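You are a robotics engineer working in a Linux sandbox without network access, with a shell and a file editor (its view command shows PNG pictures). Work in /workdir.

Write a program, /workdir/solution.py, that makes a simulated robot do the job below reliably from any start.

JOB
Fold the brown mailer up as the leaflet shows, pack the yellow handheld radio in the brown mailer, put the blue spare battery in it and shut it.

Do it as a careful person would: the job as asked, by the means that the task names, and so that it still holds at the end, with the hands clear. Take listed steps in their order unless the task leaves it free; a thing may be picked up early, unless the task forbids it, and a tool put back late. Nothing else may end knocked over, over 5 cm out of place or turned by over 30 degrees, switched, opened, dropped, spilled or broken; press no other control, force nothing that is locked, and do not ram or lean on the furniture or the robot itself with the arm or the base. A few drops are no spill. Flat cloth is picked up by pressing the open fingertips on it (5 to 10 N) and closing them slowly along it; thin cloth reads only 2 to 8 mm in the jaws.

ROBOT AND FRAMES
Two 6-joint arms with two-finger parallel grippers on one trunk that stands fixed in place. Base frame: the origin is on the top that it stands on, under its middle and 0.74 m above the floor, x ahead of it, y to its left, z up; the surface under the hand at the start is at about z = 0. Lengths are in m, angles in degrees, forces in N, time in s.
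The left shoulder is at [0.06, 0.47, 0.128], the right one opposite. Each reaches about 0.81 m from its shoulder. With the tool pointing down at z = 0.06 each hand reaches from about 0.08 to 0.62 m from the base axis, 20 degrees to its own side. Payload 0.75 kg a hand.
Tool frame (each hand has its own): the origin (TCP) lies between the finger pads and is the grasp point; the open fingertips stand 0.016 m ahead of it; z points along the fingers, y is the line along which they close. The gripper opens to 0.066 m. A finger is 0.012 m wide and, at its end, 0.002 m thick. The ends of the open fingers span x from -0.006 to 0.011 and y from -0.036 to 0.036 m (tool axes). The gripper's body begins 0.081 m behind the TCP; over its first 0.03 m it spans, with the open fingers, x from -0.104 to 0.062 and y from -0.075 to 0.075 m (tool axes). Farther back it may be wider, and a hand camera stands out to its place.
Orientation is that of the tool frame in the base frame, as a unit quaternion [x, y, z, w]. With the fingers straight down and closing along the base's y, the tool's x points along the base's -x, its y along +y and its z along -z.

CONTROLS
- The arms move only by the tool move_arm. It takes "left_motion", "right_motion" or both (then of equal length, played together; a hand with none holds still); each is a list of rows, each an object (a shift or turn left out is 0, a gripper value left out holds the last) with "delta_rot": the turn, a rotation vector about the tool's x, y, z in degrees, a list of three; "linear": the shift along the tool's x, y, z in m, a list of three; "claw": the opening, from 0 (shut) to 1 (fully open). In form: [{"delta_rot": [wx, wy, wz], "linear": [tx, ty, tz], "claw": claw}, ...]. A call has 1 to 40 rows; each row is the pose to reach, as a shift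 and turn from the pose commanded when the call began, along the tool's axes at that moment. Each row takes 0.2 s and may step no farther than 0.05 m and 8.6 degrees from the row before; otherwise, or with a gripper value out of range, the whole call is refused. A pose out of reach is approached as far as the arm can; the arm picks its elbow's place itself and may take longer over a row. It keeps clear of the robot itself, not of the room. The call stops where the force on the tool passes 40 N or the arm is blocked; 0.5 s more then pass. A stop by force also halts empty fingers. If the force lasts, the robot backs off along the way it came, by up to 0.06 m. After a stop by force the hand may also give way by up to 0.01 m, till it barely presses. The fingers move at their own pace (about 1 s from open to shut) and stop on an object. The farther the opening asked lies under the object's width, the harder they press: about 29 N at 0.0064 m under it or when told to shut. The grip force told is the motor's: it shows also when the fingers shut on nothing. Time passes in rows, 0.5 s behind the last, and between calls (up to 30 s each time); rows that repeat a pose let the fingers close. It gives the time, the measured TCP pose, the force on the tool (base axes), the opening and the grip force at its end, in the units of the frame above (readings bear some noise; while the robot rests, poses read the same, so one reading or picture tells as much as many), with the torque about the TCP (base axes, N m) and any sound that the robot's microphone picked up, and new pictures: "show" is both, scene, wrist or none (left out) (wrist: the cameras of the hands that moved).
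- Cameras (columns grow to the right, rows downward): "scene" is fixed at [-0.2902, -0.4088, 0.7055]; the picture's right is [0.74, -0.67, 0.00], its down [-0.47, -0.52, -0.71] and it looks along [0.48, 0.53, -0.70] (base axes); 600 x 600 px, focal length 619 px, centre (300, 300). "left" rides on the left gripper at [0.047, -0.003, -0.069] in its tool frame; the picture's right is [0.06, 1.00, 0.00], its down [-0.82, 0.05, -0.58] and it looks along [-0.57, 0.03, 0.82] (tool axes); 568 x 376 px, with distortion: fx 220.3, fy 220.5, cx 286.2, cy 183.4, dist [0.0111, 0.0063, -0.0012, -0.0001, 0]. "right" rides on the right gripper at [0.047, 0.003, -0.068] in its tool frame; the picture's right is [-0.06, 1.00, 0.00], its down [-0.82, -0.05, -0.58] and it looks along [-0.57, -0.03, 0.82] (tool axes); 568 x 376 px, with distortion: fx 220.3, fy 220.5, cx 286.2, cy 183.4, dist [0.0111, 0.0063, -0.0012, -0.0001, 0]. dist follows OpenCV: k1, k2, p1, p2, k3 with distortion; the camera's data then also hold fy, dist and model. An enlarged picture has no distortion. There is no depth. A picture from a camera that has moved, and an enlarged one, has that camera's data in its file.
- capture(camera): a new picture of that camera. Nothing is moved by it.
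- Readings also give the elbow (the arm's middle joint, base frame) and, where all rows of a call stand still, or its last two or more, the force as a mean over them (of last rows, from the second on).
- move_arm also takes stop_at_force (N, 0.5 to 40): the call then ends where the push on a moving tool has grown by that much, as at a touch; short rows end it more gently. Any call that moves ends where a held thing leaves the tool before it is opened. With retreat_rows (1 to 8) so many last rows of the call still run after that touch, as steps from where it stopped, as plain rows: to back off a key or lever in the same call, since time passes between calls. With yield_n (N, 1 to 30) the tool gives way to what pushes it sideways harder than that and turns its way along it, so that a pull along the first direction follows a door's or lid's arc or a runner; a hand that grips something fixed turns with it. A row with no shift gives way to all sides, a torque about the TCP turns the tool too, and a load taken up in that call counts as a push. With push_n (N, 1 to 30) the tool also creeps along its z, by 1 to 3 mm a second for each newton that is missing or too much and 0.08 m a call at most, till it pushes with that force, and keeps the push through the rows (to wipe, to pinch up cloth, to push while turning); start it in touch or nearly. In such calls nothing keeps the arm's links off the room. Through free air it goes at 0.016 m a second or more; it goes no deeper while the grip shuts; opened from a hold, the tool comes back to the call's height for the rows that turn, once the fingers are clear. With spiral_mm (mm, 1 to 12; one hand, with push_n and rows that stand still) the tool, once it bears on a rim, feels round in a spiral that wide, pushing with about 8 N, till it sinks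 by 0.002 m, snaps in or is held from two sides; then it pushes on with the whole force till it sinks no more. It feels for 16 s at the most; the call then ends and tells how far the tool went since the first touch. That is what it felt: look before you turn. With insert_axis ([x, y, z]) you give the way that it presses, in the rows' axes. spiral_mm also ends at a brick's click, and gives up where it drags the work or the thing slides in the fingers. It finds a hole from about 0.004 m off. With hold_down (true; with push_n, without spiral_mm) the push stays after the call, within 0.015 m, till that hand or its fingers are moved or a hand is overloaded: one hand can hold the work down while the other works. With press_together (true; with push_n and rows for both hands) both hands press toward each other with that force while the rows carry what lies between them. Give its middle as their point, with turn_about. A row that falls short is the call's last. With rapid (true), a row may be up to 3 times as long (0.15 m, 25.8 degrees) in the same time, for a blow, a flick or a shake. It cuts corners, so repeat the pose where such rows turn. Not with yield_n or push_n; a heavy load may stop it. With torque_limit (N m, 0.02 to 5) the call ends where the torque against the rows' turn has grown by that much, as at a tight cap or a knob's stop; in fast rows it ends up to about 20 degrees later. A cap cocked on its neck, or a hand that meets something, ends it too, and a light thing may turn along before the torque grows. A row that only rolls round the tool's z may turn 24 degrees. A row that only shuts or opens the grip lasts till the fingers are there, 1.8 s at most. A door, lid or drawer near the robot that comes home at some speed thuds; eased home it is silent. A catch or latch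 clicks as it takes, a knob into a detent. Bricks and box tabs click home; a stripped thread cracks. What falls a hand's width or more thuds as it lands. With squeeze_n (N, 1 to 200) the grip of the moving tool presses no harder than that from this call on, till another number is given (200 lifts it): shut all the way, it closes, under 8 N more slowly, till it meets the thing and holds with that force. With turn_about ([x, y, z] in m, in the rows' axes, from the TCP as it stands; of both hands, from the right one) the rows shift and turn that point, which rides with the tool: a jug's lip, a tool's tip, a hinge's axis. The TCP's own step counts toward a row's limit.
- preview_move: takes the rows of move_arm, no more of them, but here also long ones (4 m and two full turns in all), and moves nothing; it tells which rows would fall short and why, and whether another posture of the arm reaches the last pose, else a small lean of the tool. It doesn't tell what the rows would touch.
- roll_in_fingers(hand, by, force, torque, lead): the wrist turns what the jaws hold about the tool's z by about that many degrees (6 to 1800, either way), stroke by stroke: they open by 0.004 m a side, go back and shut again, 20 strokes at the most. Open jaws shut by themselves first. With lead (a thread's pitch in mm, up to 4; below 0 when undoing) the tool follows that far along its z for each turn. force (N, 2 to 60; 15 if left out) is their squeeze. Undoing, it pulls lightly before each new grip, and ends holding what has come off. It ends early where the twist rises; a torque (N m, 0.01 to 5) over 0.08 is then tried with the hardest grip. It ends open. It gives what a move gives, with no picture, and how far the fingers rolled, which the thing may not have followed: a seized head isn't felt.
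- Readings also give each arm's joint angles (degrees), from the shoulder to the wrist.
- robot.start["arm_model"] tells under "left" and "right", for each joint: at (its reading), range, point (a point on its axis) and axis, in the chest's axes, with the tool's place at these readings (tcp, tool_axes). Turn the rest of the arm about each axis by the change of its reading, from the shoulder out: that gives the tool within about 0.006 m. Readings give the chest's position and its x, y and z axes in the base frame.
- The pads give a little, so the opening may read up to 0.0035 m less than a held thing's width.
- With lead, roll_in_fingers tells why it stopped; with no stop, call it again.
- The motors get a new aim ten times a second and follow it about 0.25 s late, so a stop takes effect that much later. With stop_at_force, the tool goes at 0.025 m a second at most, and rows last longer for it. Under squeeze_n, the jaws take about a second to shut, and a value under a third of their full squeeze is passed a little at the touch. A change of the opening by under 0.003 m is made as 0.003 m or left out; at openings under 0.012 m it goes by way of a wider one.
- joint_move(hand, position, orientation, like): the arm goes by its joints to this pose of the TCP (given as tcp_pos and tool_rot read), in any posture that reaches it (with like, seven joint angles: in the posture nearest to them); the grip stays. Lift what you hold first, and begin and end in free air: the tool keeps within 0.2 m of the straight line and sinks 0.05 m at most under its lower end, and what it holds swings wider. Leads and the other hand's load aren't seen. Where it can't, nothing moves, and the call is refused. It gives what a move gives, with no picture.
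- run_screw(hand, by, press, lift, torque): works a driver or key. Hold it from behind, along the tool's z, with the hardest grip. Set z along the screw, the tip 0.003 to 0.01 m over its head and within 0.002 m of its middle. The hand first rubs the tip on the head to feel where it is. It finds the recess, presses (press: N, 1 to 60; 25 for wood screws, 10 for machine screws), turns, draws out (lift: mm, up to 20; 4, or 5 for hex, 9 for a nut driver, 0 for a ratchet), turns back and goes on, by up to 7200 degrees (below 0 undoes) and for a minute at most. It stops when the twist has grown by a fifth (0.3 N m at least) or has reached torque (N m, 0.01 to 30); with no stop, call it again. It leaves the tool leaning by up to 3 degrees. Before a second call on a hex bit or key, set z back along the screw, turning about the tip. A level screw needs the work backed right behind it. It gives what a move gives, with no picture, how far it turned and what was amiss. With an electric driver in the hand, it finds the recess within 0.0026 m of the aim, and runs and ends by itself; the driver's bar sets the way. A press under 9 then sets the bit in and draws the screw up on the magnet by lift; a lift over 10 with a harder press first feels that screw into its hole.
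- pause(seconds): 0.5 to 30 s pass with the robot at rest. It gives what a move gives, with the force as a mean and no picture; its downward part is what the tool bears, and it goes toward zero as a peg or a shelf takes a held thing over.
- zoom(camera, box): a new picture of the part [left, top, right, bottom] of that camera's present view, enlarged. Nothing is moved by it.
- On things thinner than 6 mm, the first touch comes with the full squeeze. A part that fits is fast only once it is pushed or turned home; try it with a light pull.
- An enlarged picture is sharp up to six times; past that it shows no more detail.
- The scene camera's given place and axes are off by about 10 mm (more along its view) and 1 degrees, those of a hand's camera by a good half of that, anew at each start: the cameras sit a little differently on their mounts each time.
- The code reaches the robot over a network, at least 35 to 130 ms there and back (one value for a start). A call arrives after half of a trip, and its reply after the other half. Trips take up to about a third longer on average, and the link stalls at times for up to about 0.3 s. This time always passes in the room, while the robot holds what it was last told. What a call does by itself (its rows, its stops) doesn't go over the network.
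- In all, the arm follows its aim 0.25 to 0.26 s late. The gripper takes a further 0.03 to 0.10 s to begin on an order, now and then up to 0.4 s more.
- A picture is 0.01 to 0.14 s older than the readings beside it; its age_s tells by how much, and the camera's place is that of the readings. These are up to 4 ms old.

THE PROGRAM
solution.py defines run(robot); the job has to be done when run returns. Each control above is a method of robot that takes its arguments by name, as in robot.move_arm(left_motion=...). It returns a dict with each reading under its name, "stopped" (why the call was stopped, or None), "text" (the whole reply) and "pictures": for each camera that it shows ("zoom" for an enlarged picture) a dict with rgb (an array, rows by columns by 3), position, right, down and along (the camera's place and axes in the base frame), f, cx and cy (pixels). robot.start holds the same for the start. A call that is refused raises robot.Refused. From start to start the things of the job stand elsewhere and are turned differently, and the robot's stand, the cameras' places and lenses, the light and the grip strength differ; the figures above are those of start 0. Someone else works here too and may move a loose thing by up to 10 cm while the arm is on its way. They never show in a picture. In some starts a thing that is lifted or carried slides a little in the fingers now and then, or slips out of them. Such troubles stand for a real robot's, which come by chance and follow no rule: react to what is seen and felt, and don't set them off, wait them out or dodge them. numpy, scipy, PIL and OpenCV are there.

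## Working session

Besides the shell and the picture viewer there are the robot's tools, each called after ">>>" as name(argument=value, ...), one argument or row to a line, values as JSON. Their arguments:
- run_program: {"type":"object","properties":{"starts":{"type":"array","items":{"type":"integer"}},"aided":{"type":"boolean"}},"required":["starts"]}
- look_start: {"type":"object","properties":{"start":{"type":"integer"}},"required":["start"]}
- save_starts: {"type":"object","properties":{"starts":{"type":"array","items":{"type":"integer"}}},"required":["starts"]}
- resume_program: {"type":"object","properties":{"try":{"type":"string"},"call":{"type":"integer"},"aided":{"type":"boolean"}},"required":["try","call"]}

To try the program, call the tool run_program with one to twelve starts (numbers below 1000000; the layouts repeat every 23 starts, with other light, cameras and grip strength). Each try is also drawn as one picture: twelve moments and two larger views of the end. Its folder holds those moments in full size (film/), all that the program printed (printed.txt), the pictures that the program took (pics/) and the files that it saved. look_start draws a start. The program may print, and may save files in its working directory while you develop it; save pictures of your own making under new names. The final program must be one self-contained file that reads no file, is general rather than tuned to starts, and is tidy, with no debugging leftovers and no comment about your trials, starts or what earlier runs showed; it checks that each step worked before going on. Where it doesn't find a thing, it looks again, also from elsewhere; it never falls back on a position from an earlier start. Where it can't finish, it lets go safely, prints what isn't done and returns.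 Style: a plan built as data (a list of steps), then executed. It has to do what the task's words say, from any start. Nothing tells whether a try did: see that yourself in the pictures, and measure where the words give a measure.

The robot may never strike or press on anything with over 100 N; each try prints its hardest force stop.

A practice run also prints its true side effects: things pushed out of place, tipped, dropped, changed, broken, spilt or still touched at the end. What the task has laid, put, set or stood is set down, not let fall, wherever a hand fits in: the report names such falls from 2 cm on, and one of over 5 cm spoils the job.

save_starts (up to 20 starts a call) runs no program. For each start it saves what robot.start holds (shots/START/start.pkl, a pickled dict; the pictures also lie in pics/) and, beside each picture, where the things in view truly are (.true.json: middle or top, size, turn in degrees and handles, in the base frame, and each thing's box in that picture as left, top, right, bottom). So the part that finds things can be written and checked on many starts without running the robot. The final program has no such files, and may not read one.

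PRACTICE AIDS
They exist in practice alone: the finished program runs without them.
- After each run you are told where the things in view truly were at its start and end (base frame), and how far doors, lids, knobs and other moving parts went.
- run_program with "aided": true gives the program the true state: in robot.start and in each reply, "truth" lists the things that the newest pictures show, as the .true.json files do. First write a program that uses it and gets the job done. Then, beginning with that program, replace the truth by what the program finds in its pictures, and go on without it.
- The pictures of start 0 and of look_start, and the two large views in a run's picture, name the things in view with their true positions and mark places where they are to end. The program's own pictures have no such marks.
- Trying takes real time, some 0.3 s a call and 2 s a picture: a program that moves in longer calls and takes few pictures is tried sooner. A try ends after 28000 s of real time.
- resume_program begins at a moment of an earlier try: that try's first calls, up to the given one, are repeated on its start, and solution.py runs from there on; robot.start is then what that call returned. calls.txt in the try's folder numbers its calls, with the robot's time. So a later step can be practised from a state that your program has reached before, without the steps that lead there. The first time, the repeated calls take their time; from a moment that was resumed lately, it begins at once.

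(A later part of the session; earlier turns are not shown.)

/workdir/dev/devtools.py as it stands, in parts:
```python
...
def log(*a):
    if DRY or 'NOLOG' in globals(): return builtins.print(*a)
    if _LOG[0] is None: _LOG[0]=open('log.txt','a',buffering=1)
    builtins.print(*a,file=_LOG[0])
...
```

>>> run_program(
  starts=[0,3,18,21],
  aided=true,
)

```text
start 0: the program ran to its end; ended at 246 s after 164 calls; force stops 0; side effects: none; picture: runs/052_start0/film.png
truly, at the start (base frame, m): brown mailer middle [0.138, 0.144, 0.002], turned -122.0 degrees; yellow handheld radio middle [0.186, -0.242, 0.021], turned -90.0 degrees; brown mailer inside top [0.142, 0.142, 0.003], turned -122.0 degrees; blue spare battery middle [0.086, -0.233, 0.019], turned -97.0 degrees; brown mailer left lid wing middle [0.338, 0.14, 0.002], turned to 0.0 degrees (shut 90.0, open 0.0); brown mailer left back ear middle [0.27, 0.192, 0.002], turned to 0.0 degrees (shut 90.0, open 0.0); mailer leaflet middle [0.554, 0.032, 0.133], turned -109.0 degrees; brown mailer lid middle [0.283, 0.052, 0.002], turned to -0.0 degrees (shut 90.0, open 0.0); brown mailer tuck flap middle [0.351, 0.009, 0.002], turned to -0.0 degrees (shut 90.0, open 0.0); brown mailer right lid wing middle [0.227, -0.035, 0.002], turned to 0.0 degrees (shut 90.0, open 0.0); brown mailer back wall middle [0.211, 0.098, 0.002], turned to -0.0 degrees (shut 90.0, open 0.0); brown mailer left wall top middle [0.224, 0.279, 0.002], turned to 0.0 degrees (shut 90.0, open 0.0); brown mailer left outer wall middle [0.205, 0.248, 0.002], turned to -0.0 degrees (shut 90.0, open 0.0); brown mailer left inner wall middle [0.243, 0.308, 0.002], turned to 0.0 degrees (shut 90.0, open 0.0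); brown mailer right back ear middle [0.15, 0.005, 0.002], turned to 0.0 degrees (shut 90.0, open 0.0); black job board middle [0.131, -0.235, 0.012], turned -93.0 degrees
truly, at the end (base frame, m): brown mailer middle [0.142, 0.161, 0.003], turned -133.0 degrees; yellow handheld radio middle [0.186, -0.242, 0.021], turned -90.0 degrees; brown mailer inside top [0.145, 0.159, 0.005], turned -133.0 degrees; blue spare battery middle [0.086, -0.233, 0.019], turned -97.0 degrees; brown mailer left inner wall middle [0.275, 0.304, 0.003], turned to -0.0 degrees (shut 90.0, open 0.0); brown mailer left front ear middle [0.175, 0.282, 0.036], turned to -1.3 degrees (shut 90.0, open 0.0); brown mailer left wall top middle [0.251, 0.278, 0.003], turned to 0.0 degrees (shut 90.0, open 0.0); brown mailer left outer wall middle [0.226, 0.252, 0.003], turned to 0.0 degrees (shut 90.0, open 0.0); duster middle [0.352, 0.551, 0.018], its own corners [[0.282, 0.526, 0.001], [0.23, 0.578, 0.007], [0.5, 0.556, 0.001], [0.378, 0.436, 0.001]], 28% lying open; brown mailer left back ear middle [0.28, 0.185, 0.002], turned to 0.2 degrees (shut 90.0, open 0.0); black job board middle [0.131, -0.235, 0.012], turned -93.0 degrees; brown mailer front wall middle [0.1, 0.201, 0.037], turned to 81.6 degrees (shut 90.0, open 0.0); brown mailer left lid wing middle [0.336, 0.122, 0.017], turned to 1.0 degrees (shut 90.0, open 0.0); brown mailer back wall middle [0.205, 0.102, 0.002], turned to 1.8 degrees (shut 90.0, open 0.0); brown mailer lid middle [0.266, 0.046, 0.016], turned to 16.4 degrees (shut 90.0, open 0.0); brown mailer right front ear middle [0.024, 0.119, 0.036], turned to -1.0 degrees (shut 90.0, open 0.0)
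truly, parts that move: brown mailer left lid wing turns from 90 (shut) to 0 (open) degrees: 0 at the start, 0 to 1.3 on the way, 1 at the end; brown mailer left back ear turns from 90 (shut) to 0 (open) degrees: 0 at the start, 0 to 0.2 on the way, 0.2 at the end; brown mailer lid turns from 90 (shut) to 0 (open) degrees: -0 at the start, -0.1 to 47.6 on the way, 16.4 at the end; brown mailer tuck flap turns from 90 (shut) to 0 (open) degrees: -0 at the start, -0 to 2.6 on the way, 1.1 at the end; brown mailer right lid wing turns from 90 (shut) to 0 (open) degrees: 0 at the start, 0 to 0 on the way, 0 at the end; brown mailer back wall turns from 90 (shut) to 0 (open) degrees: -0 at the start, -0.1 to 16.2 on the way, 1.8 at the end; brown mailer left wall top turns from 90 (shut) to 0 (open) degrees: 0 at the start, -0.1 to 0.1 on the way, 0 at the end; brown mailer left outer wall turns from 90 (shut) to 0 (open) degrees: -0 at the start, -0 to 1.8 on the way, 0 at the end
Trouble with the step 'lift the lid': it is not seen to have worked.
Trouble with the step 'lift the lid': it is not seen to have worked.
Trouble with the step 'lift the lid': it is not seen to have worked.
Trouble with the step 'lift the lid': it is not seen to have worked.
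LEFT 18

start 3: the program ran to its end; ended at 508 s after 324 calls; force stops 3, the hardest at 40 N; side effects: none; picture: runs/052_start3/film.png
truly, at the start (base frame, m): brown mailer middle [0.157, 0.154, 0.002], turned -70.0 degrees; yellow handheld radio middle [0.177, -0.247, 0.021], turned -83.0 degrees; brown mailer inside top [0.161, 0.156, 0.003], turned -70.0 degrees; blue spare battery middle [0.076, -0.25, 0.019], turned -90.0 degrees; mailer leaflet middle [0.549, 0.151, 0.133], turned -81.0 degrees; brown mailer right lid wing middle [0.354, 0.116, 0.002], turned to 0.0 degrees (shut 90.0, open 0.0); brown mailer tuck flap middle [0.395, 0.241, 0.002], turned to -0.0 degrees (shut 90.0, open 0.0); brown mailer lid middle [0.319, 0.213, 0.002], turned to -0.0 degrees (shut 90.0, open 0.0); brown mailer right inner wall middle [0.224, -0.029, 0.002], turned to 0.0 degrees (shut 90.0, open 0.0); brown mailer right wall top middle [0.212, 0.005, 0.002], turned to 0.0 degrees (shut 90.0, open 0.0); brown mailer right back ear middle [0.275, 0.079, 0.002], turned to 0.0 degrees (shut 90.0, open 0.0); brown mailer back wall middle [0.239, 0.184, 0.002], turned to -0.0 degrees (shut 90.0, open 0.0); brown mailer right outer wall middle [0.2, 0.038, 0.002], turned to -0.0 degrees (shut 90.0, open 0.0); brown mailer left lid wing middle [0.283, 0.31, 0.002], turned to 0.0 degrees (shut 90.0, open 0.0); brown mailer right front ear middle [0.115, 0.021, 0.002], turned to -0.0 degrees (shut 90.0, open 0.0); black job board middle [0.121, -0.247, 0.012], turned -86.0 degrees
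truly, at the end (base frame, m): brown mailer middle [0.228, 0.161, 0.002], turned -97.0 degrees; yellow handheld radio middle [0.177, -0.247, 0.021], turned -83.0 degrees; brown mailer inside top [0.232, 0.161, 0.003], turned -97.0 degrees; blue spare battery middle [0.076, -0.25, 0.019], turned -90.0 degrees; brown mailer left lid wing middle [0.361, 0.25, 0.083], turned to 0.2 degrees (shut 90.0, open 0.0); brown mailer left inner wall middle [0.251, 0.355, 0.002], turned to -0.0 degrees (shut 90.0, open 0.0); brown mailer left back ear middle [0.278, 0.245, 0.038], turned to 86.3 degrees (shut 90.0, open 0.0); brown mailer left wall top middle [0.247, 0.32, 0.002], turned to 0.0 degrees (shut 90.0, open 0.0); brown mailer left front ear middle [0.204, 0.254, 0.035], turned to 85.4 degrees (shut 90.0, open 0.0); brown mailer left outer wall middle [0.243, 0.284, 0.002], turned to 0.1 degrees (shut 90.0, open 0.0); duster middle [0.352, 0.551, 0.018], its own corners [[0.282, 0.526, 0.001], [0.23, 0.578, 0.007], [0.5, 0.556, 0.001], [0.378, 0.436, 0.001]], 28% lying open; brown mailer lid middle [0.349, 0.147, 0.083], turned to -51.5 degrees (shut 90.0, open 0.0); black job board middle [0.121, -0.247, 0.012], turned -86.0 degrees; brown mailer back wall middle [0.291, 0.154, 0.033], turned to 73.1 degrees (shut 90.0, open 0.0); brown mailer front wall middle [0.17, 0.168, 0.033], turned to 82.5 degrees (shut 90.0, open 0.0); brown mailer tuck flap middle [0.424, 0.138, 0.113], turned to 0.6 degrees (shut 90.0, open 0.0)
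truly, parts that move: brown mailer right lid wing turns from 90 (shut) to 0 (open) degrees: 0 at the start, 0 to 0.4 on the way, 0.3 at the end; brown mailer tuck flap turns from 90 (shut) to 0 (open) degrees: -0 at the start, -0 to 9.4 on the way, 0.6 at the end; brown mailer lid turns from 90 (shut) to 0 (open) degrees: -0 at the start, -95.6 to 87.8 on the way, -51.5 at the end; brown mailer right inner wall turns from 90 (shut) to 0 (open) degrees: 0 at the start, 0 to 110.7 on the way, 62.3 at the end; brown mailer right wall top turns from 90 (shut) to 0 (open) degrees: 0 at the start, 0 to 75 on the way, 41 at the end; brown mailer right back ear turns from 90 (shut) to 0 (open) degrees: 0 at the start, -6.4 to 149.3 on the way, 86.7 at the end; brown mailer back wall turns from 90 (shut) to 0 (open) degrees: -0 at the start, -0.1 to 139 on the way, 73.1 at the end; brown mailer right outer wall turns from 90 (shut) to 0 (open) degrees: -0 at the start, -0 to 90.4 on the way, 40.5 at the end
Trouble with the step 'lift the right side': it is not seen to have worked.
Trouble with the step 'roll the right side over and lock it': it is not seen to have worked.
Trouble with the step 'roll the right side over and lock it': a move was stopped: stopped in row 3 (right hand): the force on the tool passed its limit at 40 N (the readings are from after the stop); the commanded pose is now the measured one.
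Trouble with the step 'roll the right side over and lock it': a move was stopped: stopped in row 2 (right hand): the force on the tool passed its limit at 40 N (the readings are from after the stop); the commanded pose is now the measured one.
Trouble with the step 'roll the right side over and lock it': a move was stopped: stopped in row 2 (right hand): the force on the tool passed its limit at 40 N (the readings are from after the stop); the commanded pose is now the measured one.
LEFT 11

start 18: the program ran to its end; ended at 644 s after 402 calls; force stops 1, the hardest at 42 N; side effects: none; picture: runs/052_start18/film.png
truly, at the start (base frame, m): brown mailer middle [0.105, 0.148, 0.002], turned -88.0 degrees; yellow handheld radio middle [0.232, -0.287, 0.021], turned -174.0 degrees; brown mailer inside top [0.109, 0.148, 0.003], turned -88.0 degrees; blue spare battery middle [0.229, -0.187, 0.019], turned 179.0 degrees; brown mailer tuck flap middle [0.358, 0.157, 0.002], turned to -0.0 degrees (shut 90.0, open 0.0); brown mailer lid middle [0.277, 0.154, 0.002], turned to -0.0 degrees (shut 90.0, open 0.0); brown mailer right lid wing middle [0.281, 0.051, 0.002], turned to 0.0 degrees (shut 90.0, open 0.0); brown mailer back wall middle [0.192, 0.151, 0.002], turned to -0.0 degrees (shut 90.0, open 0.0); brown mailer left lid wing middle [0.273, 0.258, 0.002], turned to 0.0 degrees (shut 90.0, open 0.0); brown mailer right back ear middle [0.195, 0.04, 0.002], turned to 0.0 degrees (shut 90.0, open 0.0); black job board middle [0.232, -0.232, 0.012], turned -177.0 degrees; brown mailer left back ear middle [0.186, 0.262, 0.002], turned to 0.0 degrees (shut 90.0, open 0.0); mailer leaflet middle [0.592, 0.076, 0.133], turned -87.0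 degrees; brown mailer right outer wall middle [0.11, 0.024, 0.002], turned to -0.0 degrees (shut 90.0, open 0.0); brown mailer right wall top middle [0.112, -0.011, 0.002], turned to 0.0 degrees (shut 90.0, open 0.0); brown mailer right inner wall middle [0.113, -0.047, 0.002], turned to 0.0 degrees (shut 90.0, open 0.0)
truly, at the end (base frame, m): brown mailer middle [0.18, -0.001, 0.002], turned -21.0 degrees; black job board middle [0.232, -0.232, 0.012], turned -177.0 degrees; duster middle [0.352, 0.551, 0.018], its own corners [[0.282, 0.526, 0.001], [0.23, 0.578, 0.007], [0.5, 0.557, 0.001], [0.378, 0.436, 0.001]], 28% lying open; brown mailer right wall top middle [0.262, -0.032, 0.067], turned to 83.8 degrees (shut 90.0, open 0.0); brown mailer back wall middle [0.199, 0.049, 0.034], turned to 91.0 degrees (shut 90.0, open 0.0); brown mailer front wall middle [0.161, -0.052, 0.034], turned to 89.3 degrees (shut 90.0, open 0.0); brown mailer right outer wall middle [0.265, -0.033, 0.034], turned to 89.6 degrees (shut 90.0, open 0.0); brown mailer right inner wall middle [0.259, -0.031, 0.035], turned to 95.5 degrees (shut 90.0, open 0.0); brown mailer left wall top middle [0.098, 0.03, 0.067], turned to 86.2 degrees (shut 90.0, open 0.0); brown mailer lid middle [0.18, -0.001, 0.064], turned to 91.5 degrees (shut 90.0, open 0.0); brown mailer left lid wing middle [0.108, 0.028, 0.04], turned to 94.5 degrees (shut 90.0, open 0.0); brown mailer left outer wall middle [0.095, 0.031, 0.034], turned to 89.6 degrees (shut 90.0, open 0.0)
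truly, parts that move: brown mailer tuck flap turns from 90 (shut) to 0 (open) degrees: -0 at the start, -0 to 114.1 on the way, 88.1 at the end; brown mailer lid turns from 90 (shut) to 0 (open) degrees: -0 at the start, -95.7 to 91.5 on the way, 91.5 at the end; brown mailer right lid wing turns from 90 (shut) to 0 (open) degrees: 0 at the start, 0 to 156.1 on the way, 89.1 at the end; brown mailer back wall turns from 90 (shut) to 0 (open) degrees: -0 at the start, -0.1 to 138.7 on the way, 91 at the end; brown mailer left lid wing turns from 90 (shut) to 0 (open) degrees: 0 at the start, 0 to 165.6 on the way, 94.5 at the end; brown mailer right back ear turns from 90 (shut) to 0 (open) degrees: 0 at the start, -5.9 to 149.5 on the way, 89.5 at the end; brown mailer left back ear turns from 90 (shut) to 0 (open) degrees: 0 at the start, -5.9 to 147.5 on the way, 89.5 at the end; brown mailer right outer wall turns from 90 (shut) to 0 (open) degrees: -0 at the start, -0 to 91.1 on the way, 89.6 at the end
Trouble with the step 'lay the blank ready': a move was stopped: stopped in row 3 (left hand): the force on the tool passed its limit at 42 N (the readings are from after the stop); the commanded pose is now the measured one.
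Trouble with the step 'lift the lid': it is not seen to have worked.
LEFT 0

start 21: the program ran to its end; ended at 250 s after 168 calls; force stops 0; side effects: none; picture: runs/052_start21/film.png
truly, at the start (base frame, m): brown mailer middle [0.154, 0.099, 0.002], turned -94.0 degrees; yellow handheld radio middle [0.199, -0.24, 0.021], turned -82.0 degrees; brown mailer inside top [0.158, 0.099, 0.003], turned -94.0 degrees; blue spare battery middle [0.098, -0.246, 0.019], turned -89.0 degrees; brown mailer lid middle [0.325, 0.087, 0.002], turned to -0.0 degrees (shut 90.0, open 0.0); brown mailer tuck flap middle [0.406, 0.082, 0.002], turned to -0.0 degrees (shut 90.0, open 0.0); brown mailer right lid wing middle [0.318, -0.016, 0.002], turned to 0.0 degrees (shut 90.0, open 0.0); brown mailer back wall middle [0.24, 0.093, 0.002], turned to -0.0 degrees (shut 90.0, open 0.0); brown mailer left lid wing middle [0.332, 0.19, 0.002], turned to 0.0 degrees (shut 90.0, open 0.0); brown mailer right back ear middle [0.231, -0.018, 0.002], turned to 0.0 degrees (shut 90.0, open 0.0); mailer leaflet middle [0.57, 0.116, 0.133], turned -99.0 degrees; brown mailer left back ear middle [0.246, 0.204, 0.002], turned to 0.0 degrees (shut 90.0, open 0.0); brown mailer right outer wall middle [0.145, -0.024, 0.002], turned to -0.0 degrees (shut 90.0, open 0.0); brown mailer left outer wall middle [0.162, 0.222, 0.002], turned to -0.0 degrees (shut 90.0, open 0.0); brown mailer right wall top middle [0.143, -0.06, 0.002], turned to 0.0 degrees (shut 90.0, open 0.0); brown mailer left wall top middle [0.165, 0.258, 0.002], turned to 0.0 degrees (shut 90.0, open 0.0)
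truly, at the end (base frame, m): brown mailer middle [0.144, 0.161, 0.002], turned -132.0 degrees; yellow handheld radio middle [0.199, -0.24, 0.021], turned -82.0 degrees; brown mailer inside top [0.147, 0.158, 0.003], turned -132.0 degrees; blue spare battery middle [0.098, -0.246, 0.019], turned -89.0 degrees; brown mailer left inner wall middle [0.275, 0.305, 0.002], turned to 0.0 degrees (shut 90.0, open 0.0); brown mailer left front ear middle [0.175, 0.283, 0.032], turned to -1.1 degrees (shut 90.0, open 0.0); brown mailer left wall top middle [0.251, 0.279, 0.002], turned to 0.1 degrees (shut 90.0, open 0.0); brown mailer left outer wall middle [0.227, 0.253, 0.002], turned to -0.0 degrees (shut 90.0, open 0.0); duster middle [0.352, 0.551, 0.018], its own corners [[0.282, 0.526, 0.001], [0.23, 0.578, 0.007], [0.5, 0.556, 0.001], [0.378, 0.436, 0.001]], 28% lying open; black job board middle [0.143, -0.242, 0.012], turned -85.0 degrees; brown mailer left back ear middle [0.282, 0.186, 0.002], turned to 0.2 degrees (shut 90.0, open 0.0); brown mailer front wall middle [0.1, 0.2, 0.033], turned to 81.3 degrees (shut 90.0, open 0.0); brown mailer left lid wing middle [0.337, 0.126, 0.023], turned to 0.1 degrees (shut 90.0, open 0.0); brown mailer back wall middle [0.208, 0.103, 0.002], turned to 0.0 degrees (shut 90.0, open 0.0); brown mailer lid middle [0.268, 0.049, 0.023], turned to 24.2 degrees (shut 90.0, open 0.0); brown mailer right lid wing middle [0.198, -0.028, 0.023], turned to 0.0 degrees (shut 90.0, open 0.0)
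truly, parts that move: brown mailer lid turns from 90 (shut) to 0 (open) degrees: -0 at the start, -0.1 to 57.8 on the way, 24.2 at the end; brown mailer tuck flap turns from 90 (shut) to 0 (open) degrees: -0 at the start, -0.5 to 2.2 on the way, 1.2 at the end; brown mailer right lid wing turns from 90 (shut) to 0 (open) degrees: 0 at the start, 0 to 0.1 on the way, 0 at the end; brown mailer back wall turns from 90 (shut) to 0 (open) degrees: -0 at the start, -0.8 to 10.4 on the way, 0 at the end; brown mailer left lid wing turns from 90 (shut) to 0 (open) degrees: 0 at the start, 0 to 0.2 on the way, 0.1 at the end; brown mailer right back ear turns from 90 (shut) to 0 (open) degrees: 0 at the start, -0.1 to 0.3 on the way, 0.3 at the end; brown mailer left back ear turns from 90 (shut) to 0 (open) degrees: 0 at the start, 0 to 0.2 on the way, 0.2 at the end; brown mailer right outer wall turns from 90 (shut) to 0 (open) degrees: -0 at the start, -0 to 1.5 on the way, 0.3 at the end
Trouble with the step 'lift the lid': it is not seen to have worked.
Trouble with the step 'lift the lid': it is not seen to have worked.
Trouble with the step 'lift the lid': it is not seen to have worked.
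Trouble with the step 'lift the lid': it is not seen to have worked.
LEFT 18
```

```bash
cd /workdir; cat > dev/sum.sh <<'E'
#!/bin/bash
for d in /workdir/runs/$1_start*; do echo "--- ${d##*/}"; grep -h '^##\|^== end\|^calib' $d/log.txt | cut -c1-${2:-260} | uniq -c | sed 's/^ *1 //'; grep -A12 Traceback $d/printed.txt | tail -4; done
E
chmod +x dev/sum.sh; dev/sum.sh 052
```

```text
--- 052_start0
calib [134. 145. -32.] 420:517/341:407/326:396/238:285/146:222/267:386/272:360/308:378/251:349/230:287/202:277/200:325/252:352 [0.1, 0.1, -0.1, -0.2, 1.0, -0.6] [1.0, 0.2, -0.5, -1.5, 0.6, -2.0]
      4 ## Trouble with the step 'lift the lid': it is not seen to have worked.
== end call 157 t 234.8 bat[86,-233,19,-97,0] mai[135,168,2,-42,0] front=100 Lfe=-1 Lwing=1 lid=16 Rfe=-1 tuck=1 rad[186,-242,21,-90,0]
## LEFT 18
--- 052_start18
calib [116. 146.   2.] 455:517/364:430/272:406/226:300/160:258/257:388/254:370/351:425/303:407/227:301/168:252/267:382/256:345 [-0.4, 0.1, -0.8, 1.6, -1.2, 1.8] [-0.4, 0.0, -0.3, 1.8, -3.5, -0.5]
## Trouble with the step 'lay the blank ready': a move was stopped: stopped in row 3 (left hand): the force on the tool passed its limit at 42 N (the readings are from after the stop); the commanded pose is now the measured one.
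## Trouble with the step 'lift the lid': it is not seen to have worked.
== end call 395 t 634.0 back=91 bat[167,3,34,159,0] mai[180,-1,2,69,0] front=89 Lbe=90 Lfe=90 Linner=93 Lwing=94 Louter=90 Ltop=86 lid=92 Rbe=90 Rfe=90 Rinner=96 Rwing=89 Router=90 Rtop=84 tuck=88 rad[179,-2,14,-20,0]
## LEFT 0
--- 052_start21
calib [149.  96.  -5.] 421:517/364:398/265:376/203:265/150:223/253:363/234:329/365:395/245:383/203:267/154:237/258:368/227:317 [-0.3, -0.4, 0.1, 2.7, 0.9, 4.5] [-0.6, -0.6, 0.2, 0.0, 3.2, -4.6]
      4 ## Trouble with the step 'lift the lid': it is not seen to have worked.
== end call 161 t 237.8 back=-1 bat[98,-246,19,-89,0] mai[137,167,2,-42,0] front=100 Lfe=-1 lid=24 Rfe=-1 tuck=1 rad[199,-240,21,-82,0]
## LEFT 18
--- 052_start3
calib [156. 152.  20.] 468:517/320:410/296:381/212:272/157:232/249:367/192:345/299:390/270:407/207:276/123:231/284:388/227:358 [-1.6, -0.5, 0.3, 4.4, 0.3, -0.9] [0.5, -0.0, -0.2, -1.1, 0.1, -2.1]
## Trouble with the step 'lift the right side': it is not seen to have worked.
## Trouble with the step 'roll the right side over and lock it': it is not seen to have worked.
## Trouble with the step 'roll the right side over and lock it': a move was stopped: stopped in row 3 (right hand): the force on the tool passed its limit at 40 N (the readings are from after the stop); the commanded pose is now the measured one.
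      2 ## Trouble with the step 'roll the right side over and lock it': a move was stopped: stopped in row 2 (right hand): the force on the tool passed its limit at 40 N (the readings are from after the stop); the commanded pose is now the measured one.
== end call 317 t 496.3 back=92 bat[76,-250,19,-90,0] mai[228,161,2,-7,0] front=82 Lbe=91 Lfe=85 lid=-51 Rbe=111 Rfe=104 Rinner=66 Router=40 Rtop=57 tuck=1 rad[177,-247,21,-83,0]
## LEFT 11
```

```bash
cd /workdir && ls && ls runs | tail -20 && wc -l src/* dev/* && cat dev/sum.sh
```

```text
dev
pics
runs
shots
solution.py
src
start0
tmp
038_start14
038_start21
038_start7
039_start14
040_start14
041_start14
042_start14
043_start14
044_start14
045_start14
046_start14
047_start14
048_start14
049_start14
050_start14
051_start14
052_start0
052_start18
052_start21
052_start3
   340 src/10_core.py
   129 src/20_mailer.py
   211 src/30_vision.py
    55 src/35_items.py
   204 src/40_cell.py
   367 src/50_fold.py
   127 src/60_shut.py
   109 src/70_pack.py
    65 src/80_plan.py
    16 dev/a1.py
    40 dev/a2.py
    29 dev/a3.py
    33 dev/a4.py
    15 dev/build.py
   116 dev/devtools.py
    78 dev/dry.py
    19 dev/e1.py
     4 dev/e10.py
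    28 dev/e11.py
    13 dev/e12.py
     9 dev/e13.py
    10 dev/e14.py
     7 dev/e15.py
    10 dev/e16.py
    17 dev/e17.py
    26 dev/e2.py
    11 dev/e20.py
    11 dev/e21.py
     9 dev/e22.py
     9 dev/e23.py
    12 dev/e24.py
     7 dev/e25.py
     4 dev/e26.py
    10 dev/e27.py
     9 dev/e28.py
    13 dev/e3.py
    10 dev/e30.py
     4 dev/e31.py
    11 dev/e4.py
    13 dev/e5.py
    18 dev/e6.py
    13 dev/e7.py
     4 dev/e8.py
     6 dev/e9.py
    29 dev/kin.py
    71 dev/lib0.py
     2 dev/log.sh
     2 dev/mk.sh
    20 dev/montage.py
    10 dev/plot.py
     8 dev/probe.py
    11 dev/reach.py
    26 dev/rect.py
     2 dev/sum.sh
    10 dev/t_find.py
    14 dev/tile.py
    14 dev/top.py
    77 dev/vis0.py
  2547 total
#!/bin/bash
for d in /workdir/runs/$1_start*; do echo "--- ${d##*/}"; grep -h '^##\|^== end\|^calib' $d/log.txt | cut -c1-${2:-260} | uniq -c | sed 's/^ *1 //'; grep -A12 Traceback $d/printed.txt | tail -4; done
```

```bash
cd /workdir && cat src/10_core.py src/20_mailer.py
```

```text
"""Fold a cardboard mailer, pack a radio and its spare battery in it, and shut it. Lengths are in mm, angles in degrees."""

import re
from collections import namedtuple

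import cv2
import numpy as np
from scipy.ndimage import map_coordinates
from scipy.optimize import minimize
from scipy.spatial.transform import Rotation

HANDS = ("left", "right")
SIDE = {"left": 1, "right": -1}
OTHER = {"left": "right", "right": "left"}
OPENING = 66.0
TIP = 16.0
EX, EY, EZ = np.eye(3)


class Failed(Exception):
    """A step did not have its effect."""


# ---------------------------------------------------------------- geometry

def vec(*values):
    return np.array(values, float)


def unit(v):
    v = np.asarray(v, float)
    return v / np.linalg.norm(v)


def sin(degrees):
    return np.sin(np.radians(degrees))


def cos(degrees):
    return np.cos(np.radians(degrees))


def spin(rotvec):
    """Rotation matrix of a rotation vector in degrees."""
    return cv2.Rodrigues(np.radians(np.asarray(rotvec, float)))[0]


def turn_of(matrix):
    """Rotation vector of a rotation matrix, in degrees."""
    return Rotation.from_matrix(matrix).as_rotvec(degrees=True)


def heading(azimuth):
    return vec(cos(azimuth), sin(azimuth), 0)


def axes(along, closing):
    """Tool axes with the fingers along one direction and closing along the other."""
    z = unit(along)
    y = unit(closing - z * (z @ closing))
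    return np.c_[np.cross(y, z), y, z]


# ---------------------------------------------------------------- arms

class Arm:
    """Kinematics of one arm, its calibration and a model of its soft joints."""

    JOINTS = [0, 1, 3, 4, 5, 6]
    FRICTION = vec(0.20, 0.42, 0.42, 0.14, 0.06, 0.20)   # degrees of dead band, each way
    SOFTNESS = vec(0.85, 0.275, 0.27, 1.0, 0.34, 5.6)    # degrees per N m
    SAG = vec(0.0, 0.145, 0.16, 1.0, 0.3, 1.0)           # degrees per N m of own weight
    MASSES = (0.8, 0.32, 0.41, 0.12, 0.7)

    def __init__(self, name, start):
        model = start["arm_model"][name]
        chest = np.array(start["chest position"])
        pick = lambda key: np.array(model[key], float)[self.JOINTS]
        self.name = name
        self.home, self.limits = pick("at"), pick("range")
        self.points = 1e3 * (pick("point") + chest)
        self.hinges = np.array([unit(a) for a in pick("axis")])
        self.tcp = 1e3 * (np.array(model["tcp"]) + chest)
        self.frame = Rotation.from_matrix(np.array(model["tool_axes"]).T).as_matrix()
        self.zero = np.zeros(6)         # true joint angles minus read ones
        self.mount = np.zeros(6)        # shift and turn of the camera on its mount
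        self.lean = np.zeros(6)         # side of the dead band that each joint was last sent to
        self.trim = np.zeros(6)         # correction learnt while settling
        self.held = None                # what the hand holds or bears on
        self.least = -1.0               # the opening under which it has lost that
        self.q = self.home.copy()
        self.read(start)
        self.aim = self.q - self.sag(self.q)
        self.goal = Way(*self.pose(), claw=self.width / OPENING)
        self.goal_q = self.q.copy()

    def chain(self, q):
        """TCP, tool axes, joint points and joint axes at these joint angles."""
        turn, shift, points, hinges = np.eye(3), np.zeros(3), [], []
        for point, hinge, angle in zip(self.points, self.hinges, q - self.home):
            points.append(turn @ point + shift)
            hinges.append(turn @ hinge)
            step = spin(hinge * angle)
            shift = shift + turn @ (point - step @ point)
            turn = turn @ step
        return turn @ self.tcp + shift, turn @ self.frame, np.array(points), np.array(hinges)

    def solve(self, p, R, q):
        """Joint angles for a pose, searched from q, and how far they miss it."""
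        q = q.copy()
        for _ in range(40):
            p0, R0, points, hinges = self.chain(q)
            error = np.r_[p - p0, 3 * turn_of(R @ R0.T)]
            if np.abs(error).max() < 0.01:
                break
            J = np.vstack([np.radians(np.cross(hinges, p0 - points)).T, 3 * hinges.T])
            step = np.linalg.solve(J.T @ J + 1e-3 * np.eye(6), J.T @ error)
            q = np.clip(q + step * min(1, 20 / np.abs(step).max()), *self.limits.T)
        return q, np.linalg.norm(error)

    def sag(self, q):
        p, R, points, hinges = self.chain(q)
        centres = [0.3 * points[1] + 0.7 * points[2], *(points[2:5] + points[3:6]) / 2, p - R @ vec(10, 0, 115)]
        torque = np.zeros(6)
        for joint, (mass, centre) in enumerate(zip(self.MASSES, centres), 2):
            torque[:joint] -= 9.81e-3 * mass * np.cross(hinges[:joint], centre - points[:joint])[:, 2]
        return self.SAG * torque

    def give(self, q, force, at):
        """How much farther the joints must be aimed to press with this force at a point of the tool."""
        p, R, points, hinges = self.chain(q)
        return self.SOFTNESS * 1e-3 * (np.cross(hinges, p + R @ at - points) @ force)

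    def read(self, reply):
        get = lambda key: np.array(reply[f"{self.name}_{key}"], float)
        p, R = 1e3 * get("tcp_pos"), Rotation.from_quat(get("tool_rot")).as_matrix()
        self.q = self.solve(p, R, get("joint angles")[self.JOINTS])[0]
        self.width = 1e3 * float(get("gripper_width"))

    def halt(self):
        """Make the present pose the way point."""
        self.goal_q, self.trim = self.q.copy(), np.zeros(6)
        self.goal = Way(*self.pose(), claw=0.0 if self.held else min(1.0, self.width / OPENING))

    def hold(self, thing=None, least=-1.0):
        self.held, self.least = thing, least

    def pose(self):
        return self.chain(self.q + self.zero)[:2]

    def point(self, at):
        p, R = self.pose()
        return p + R @ at

    def miss(self):
        """How far the working point of the tool is from where the present way point wants it."""
        return self.point(self.goal.at) - self.goal.p - self.goal.R @ self.goal.at

    def anchor(self):
        """Let the present way point follow a new calibration."""
        self.goal.p, self.goal.R = self.chain(self.goal_q + self.zero)[:2]

    def posture(self, way, near=None):
        """Joint readings at a way point: with the elbow up and the wrist bent down, or near the given ones."""
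        if near is None:
            wrist, side = way.p - 220 * way.R[:, 2] - self.points[0], SIDE[self.name]
            waist = -side * np.degrees(np.arctan2(wrist[1], wrist[0]))
            yaw = side * (np.degrees(np.arctan2(way.R[1, 1], way.R[0, 1])) - 90)
            near = vec(waist, 10, 100, 0, 70, (waist + yaw + 180) % 360 - 180)
        q, miss = self.solve(way.p, way.R, near + self.zero)
        if miss > 2:
            raise Failed(f"the {self.name} hand cannot reach {way.p.round()}")
        return q - self.zero

    def aim_for(self, way, q):
        """Joint aims that bring the joints to q and the tool to press as the way point says."""
        self.lean = np.clip(self.lean + (q - self.goal_q) / 0.15, -1, 1)
        self.goal, self.goal_q = way, q
        return q - self.sag(q) + self.FRICTION * self.lean + self.give(q, way.force, way.at) + self.trim


class Way:
    """A way point: true TCP, tool axes, opening, and the force to exert at a point of the tool."""

    def __init__(self, p, R, claw=None, force=(0, 0, 0), at=(0, 0, TIP)):
        self.p, self.R, self.claw = np.array(p, float), R, claw
        self.force, self.at = np.array(force, float), np.array(at, float)

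    def but(self, shift=(0, 0, 0), claw=None, force=None):
        return Way(self.p + shift, self.R, self.claw if claw is None else claw,
                   self.force if force is None else force, self.at)

    def back(self, distance):
        """The same, drawn back along the fingers and pressing on nothing."""
        return self.but(-distance * self.R[:, 2], force=(0, 0, 0))

    def towards(self, other, share):
        mix = lambda a, b: a + (b - a) * share
        R = self.R @ spin(share * turn_of(self.R.T @ other.R))
        at = mix(self.at, other.at)
        p = mix(self.p + self.R @ self.at, other.p + other.R @ other.at) - R @ at
        return Way(p, R, mix(self.claw, other.claw), mix(self.force, other.force), at)

    def rows_to(self, other, step):
        turn = np.linalg.norm(turn_of(self.R.T @ other.R))
        return max(np.linalg.norm(other.p - self.p) / step, turn / min(7, 0.6 * step),
                   abs(other.claw - self.claw) / 0.16, np.linalg.norm(other.force - self.force) / (1 + step), 1)


class Rig:
    """The robot, moved in true coordinates (mm)."""

    def __init__(self, robot):
        self.robot = robot
        self.arms = {hand: Arm(hand, robot.start) for hand in HANDS}
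        self.clicks = 0

    def call(self, control, **arguments):
        try:
            reply = getattr(self.robot, control)(**arguments)
        except self.robot.Refused as refusal:
            raise Failed(f"{control} was refused: {refusal}")
        self.clicks += sum(line.count("click") for line in reply["text"].splitlines() if line.startswith("heard"))
        if "left_tcp_pos" in reply:
            for arm in self.arms.values():
                arm.read(reply)
        return reply

    def command(self, hand, aim):
        """Go by the joints; this also tells exactly what the arm is commanded to."""
        arm = self.arms[hand]
        arm.aim, (p, R) = aim, arm.chain(aim)[:2]
        self.call("joint_move", hand=hand, position=(p / 1e3).tolist(), like=np.insert(aim, 2, 0).tolist(),
                  orientation=Rotation.from_matrix(R).as_quat().tolist())

    def halt(self):
        """Let both arms rest where they are, whatever they were last told."""
        for hand, arm in self.arms.items():
            arm.halt()
            self.command(hand, arm.q - arm.sag(arm.q))

    def jump(self, hand, way):
        arm = self.arms[hand]
        arm.trim = np.zeros(6)
        self.command(hand, arm.aim_for(way.but(claw=arm.goal.claw), arm.posture(way)))

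    def move(self, paths, speed=100, rest=0, **options):
        """Follow lists of way points, one list for each hand that moves, side by side. Speed is in mm/s."""
        aims = {hand: [] for hand in paths}
        for hand in paths:
            self.arms[hand].anchor()
        for index in range(max(map(len, paths.values()))):
            legs = {}
            for hand, path in paths.items():
                begin, end = self.arms[hand].goal, path[min(index, len(path) - 1)]
                legs[hand] = begin, end.but(claw=begin.claw if end.claw is None else None)
            count = int(np.ceil(max(a.rows_to(b, 0.2 * speed) for a, b in legs.values()) - 1e-6))
            for hand, (begin, end) in legs.items():
                arm = self.arms[hand]
                for row in range(1, count + 1):
                    way = begin.towards(end, row / count)
                    aims[hand].append((arm.aim_for(way, arm.posture(way, arm.goal_q)), way.claw))
        self.play({hand: rows + rows[-1:] * rest for hand, rows in aims.items()}, **options)

    def swing(self, paths, rest=0):
        """Go briskly through way points in free air, joint by joint."""
        aims = {}
        for hand, path in paths.items():
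            arm, aims[hand] = self.arms[hand], []
            arm.trim = np.zeros(6)
            for way in path:
                way = way.but(claw=arm.goal.claw if way.claw is None else None)
                begin, end = arm.goal_q, arm.posture(way)
                poses = [arm.chain(q)[:2] for q in np.linspace(begin, end, 9)]
                count = max(np.abs(end - begin).max() / 14, *(
                    8 * max(np.linalg.norm(p1 - p0) / 55, np.linalg.norm(turn_of(R0.T @ R1)) / 16)
                    for (p0, R0), (p1, R1) in zip(poses, poses[1:])))
                for q in np.linspace(begin, end, int(count) + 2)[1:]:
                    aims[hand].append((arm.aim_for(way, q), way.claw))
        count = max(map(len, aims.values())) + rest
        self.play({hand: rows + rows[-1:] * (count - len(rows)) for hand, rows in aims.items()}, rapid=True)

    def paced(self, aims, scale):
        """The same rows, with more put in where a step would be too long."""
        last, rows = {hand: self.arms[hand].aim for hand in aims}, {hand: [] for hand in aims}
        for step in zip(*aims.values()):
            size = 0
            for hand, (aim, _) in zip(aims, step):
                (p0, R0), (p1, R1) = (self.arms[hand].chain(q)[:2] for q in (last[hand], aim))
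                size = max(size, np.linalg.norm(p1 - p0) / 46, np.linalg.norm(turn_of(R0.T @ R1)) / 8)
            for hand, (aim, claw) in zip(aims, step):
                rows[hand] += [(q, claw) for q in np.linspace(last[hand], aim, int(size / scale) + 2)[1:]]
                last[hand] = aim
        return rows

    def play(self, aims, **options):
        """Send rows of joint aims. Card that only passes between the fingers may leave them; what is held may not."""
        aims = self.paced(aims, 3 if options.get("rapid") else 1)
        while any(aims.values()):
            motions = {}
            for hand, rows in aims.items():
                arm = self.arms[hand]
                p0, R0 = arm.chain(arm.aim)[:2]
                motions[hand + "_motion"] = motion = []
                for arm.aim, claw in rows[:40]:
                    p, R = arm.chain(arm.aim)[:2]
                    motion.append({"linear": (R0.T @ (p - p0) / 1e3).tolist(),
                                   "delta_rot": turn_of(R0.T @ R).tolist(), "claw": float(np.clip(claw, 0, 1))})
            reply, done = self.call("move_arm", **motions, **options), 40
            stopped = reply["stopped"]
            for hand, arm in self.arms.items():
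                if arm.width < arm.least:
                    lost = arm.held
                    arm.hold()
                    raise Failed(f"the {lost} slipped out of the {hand} hand")
            if stopped and "left the tool" not in stopped:
                raise Failed(f"a move was stopped: {stopped}")
            if stopped:
                row = re.search(r"row (\d+)", stopped)
                done = int(row.group(1)) if row else 1
            for hand, rows in aims.items():
                if stopped or f"{hand} hand out of reach" in reply["text"]:
                    self.command(hand, rows[:done][-1][0])
            aims = {hand: rows[done:] for hand, rows in aims.items()}

    def settle(self, hands, within=1.2, tries=2):
        """Trim the aims of hands in free air until they stand at their way points."""
        for _ in range(tries):
            aims = {}
            for hand in hands:
                arm = self.arms[hand]
                if np.linalg.norm(arm.miss()) < within:
                    continue
                error = arm.goal_q - arm.q
                lean = np.clip(arm.lean + error / 0.15, -1, 1)
                step = 0.8 * error + arm.FRICTION * (lean - arm.lean)
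                arm.lean, arm.trim = lean, arm.trim + 0.8 * error
                aims[hand] = [(arm.aim + step, arm.goal.claw)] * 2
            if aims:
                self.play(aims)


# ---------------------------------------------------------------- the mailer
# Its own frame: u from the front wall to the lid, v to the left, z up from the table (mm).

CARD = 3.0
HALF_U, HALF_V, WALL = 54.0, 90.9, 65.0
EAR_V, WING_V, LID, SPINE, INNER = 87.4, 79.6, 104.5, 6.6, 62.4
SLOTS = [[(a, s * 81.7), (b, s * 81.7), (b, s * 86.2), (a, s * 86.2)]
         for s in (1, -1) for a, b in ((16.8, 39.6), (-39.6, -16.8))]


def die_cut():
    """Each panel of the flat blank: parent, a point of its crease, the way it lies from there, outline."""
    across = lambda half: half + [(u, -v) for u, v in half[::-1]]
    along = lambda half: half + [(-u, v) for u, v in half[::-1]]
    panels = {
        "floor": (None, None, None, across([(-54, 90.9), (54, 90.9)])),
        "front": ("floor", (-54, 0), (-1, 0), across([(-54, 87.4), (-118.8, 87.4), (-118.8, 11), (-113.3, 9.6),
                                                      (-109.3, 5.6), (-107.8, 0.1)])),
        "back": ("floor", (54, 0), (1, 0), across([(54, 87.4), (119, 87.4)])),
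        "lid": ("back", (119, 0), (1, 0), across([(119, 79.6), (223.5, 79.6)])),
        "tuck": ("lid", (223.5, 0), (1, 0), across([(223.5, 75.4), (261.5, 75.4), (269.2, 73.9), (275.6, 69.5),
                                                    (280, 63.1), (281.5, 55.4)])),
    }
    ear = [(57, 87.4), (57, 133), (60.9, 137), (100.9, 137), (114.9, 112.3), (116.7, 87.4)]
    for hand, s in SIDE.items():
        for name, parent, v, outline in (
                ("front ear", "front", 87.4, [(-u, v) for u, v in ear]),
                ("back ear", "back", 87.4, ear),
                ("wing", "lid", 79.6, [(121.8, 79.6), (123, 89.4), (126.2, 98), (133.1, 108.4), (141.3, 116.8),
                                       (152.7, 126.3), (165.4, 135.4), (196.9, 135.4), (216.8, 79.6)]),
                ("outer", "floor", 90.9, along([(54, 90.9), (55.2, 96.7), (55.2, 155.9)])),
                ("spine", f"{hand} outer", 155.9, along([(51.2, 155.9), (51, 162.5)])),
                ("inner", f"{hand} spine", 162.5, along([(51, 162.5), (48.4, 224.9), (38.6, 224.9), (36.8, 228),
                                                         (19.5, 228), (18, 224.9)]))):
            panels[f"{hand} {name}"] = (parent, (0, s * v), (0, s), [(u, s * v) for u, v in outline])
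    return panels


PANELS = die_cut()
NAMES = list(PANELS)


def inside(points, outline):
    """Which of these plane points lie within a polygon."""
    a = np.asarray(outline, float)
    b = np.roll(a, -1, 0)
    x, y = points[:, :1], points[:, 1:2]
    crossing = a[:, 0] + (y - a[:, 1]) * (b[:, 0] - a[:, 0]) / (b[:, 1] - a[:, 1] + 1e-12)
    return (((a[:, 1] > y) != (b[:, 1] > y)) & (x < crossing)).sum(1) % 2 == 1


def edge_samples(step=3.5):
    """Points along the panels' edges, with their outward directions and their panels."""
    points, normals, owners = [], [], []
    for index, outline, sense in [(i, p[3], 1) for i, p in enumerate(PANELS.values())] + [(0, s, -1) for s in SLOTS]:
        corners = np.array(outline, float)
        sense *= np.sign(cv2.contourArea(corners.astype(np.float32), True))
        for a, b in zip(corners, np.roll(corners, -1, 0)):
            length = np.linalg.norm(b - a)
            count = int(length / step) if length > 5 else 0
            for k in range(count):
                points.append(a + (b - a) * (k + 0.5) / count)
                normals.append(sense * vec(b[1] - a[1], a[0] - b[0]) / length)
                owners.append(index)
    flat = lambda rows, z: np.c_[rows, np.full(len(rows), z)]
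    return flat(points, CARD / 2), flat(normals, 0), np.array(owners)


EDGE_POINTS, EDGE_NORMALS, EDGE_OWNERS = edge_samples()
CORNERS = np.array([(u, v, CARD / 2) for panel in PANELS.values() for u, v in panel[3]])
CORNER_OWNERS = np.array([index for index, panel in enumerate(PANELS.values()) for _ in panel[3]])


class Mailer:
    """Where the mailer lies (x, y, turn) and how far each crease is folded."""

    def __init__(self):
        self.place = np.zeros(3)
        self.folds = np.zeros(len(NAMES))

    def __getitem__(self, name):
        return self.folds[NAMES.index(name)]

    def __setitem__(self, name, angle):
        self.folds[NAMES.index(name)] = angle

    @property
    def rise(self):
        """The lid's angle to the table behind the box."""
        return self["back"] + self["lid"]

    @property
    def R(self):
        return spin(self.place[2] * EZ)

    def at(self, u, v, z):
        return vec(*self.place[:2], 0) + self.R @ vec(u, v, z)

    def local(self, point):
        return self.R.T @ (point - self.at(0, 0, 0))

    def frames(self):
        """For each panel the turn and the shift that take it from the flat blank to where it is."""
        turns, shifts = [self.R], [self.at(0, 0, 0)]
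        for (parent, point, way, _), angle in zip(list(PANELS.values())[1:], self.folds[1:]):
            fold, pivot = spin(angle * vec(way[1], -way[0], 0)), vec(*point, CARD / 2)
            index = NAMES.index(parent)
            shifts.append(shifts[index] + turns[index] @ (pivot - fold @ pivot))
            turns.append(turns[index] @ fold)
        return np.array(turns), np.array(shifts)

    def corners(self):
        turns, shifts = self.frames()
        return np.einsum("nij,nj->ni", turns[CORNER_OWNERS], CORNERS) + shifts[CORNER_OWNERS]

    def range_along(self, eye, rays):
        """At which multiple of each ray from the eye the card is first met."""
        nearest = np.full(len(rays), np.inf)
        for name, turn, shift in zip(NAMES, *self.frames()):
            origin, way = turn.T @ (eye - shift), rays @ turn
            share = (np.copysign(CARD / 2, origin[2] - CARD / 2) + CARD / 2 - origin[2]) / (way[:, 2] + 1e-12)
            spots = origin[:2] + share[:, None] * way[:, :2]
            hit = (share > 0) & inside(spots, PANELS[name][3])
            for slot in SLOTS if name == "floor" else ():
                hit &= ~inside(spots, slot)
            nearest = np.where(hit, np.minimum(nearest, share), nearest)
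        return nearest
```

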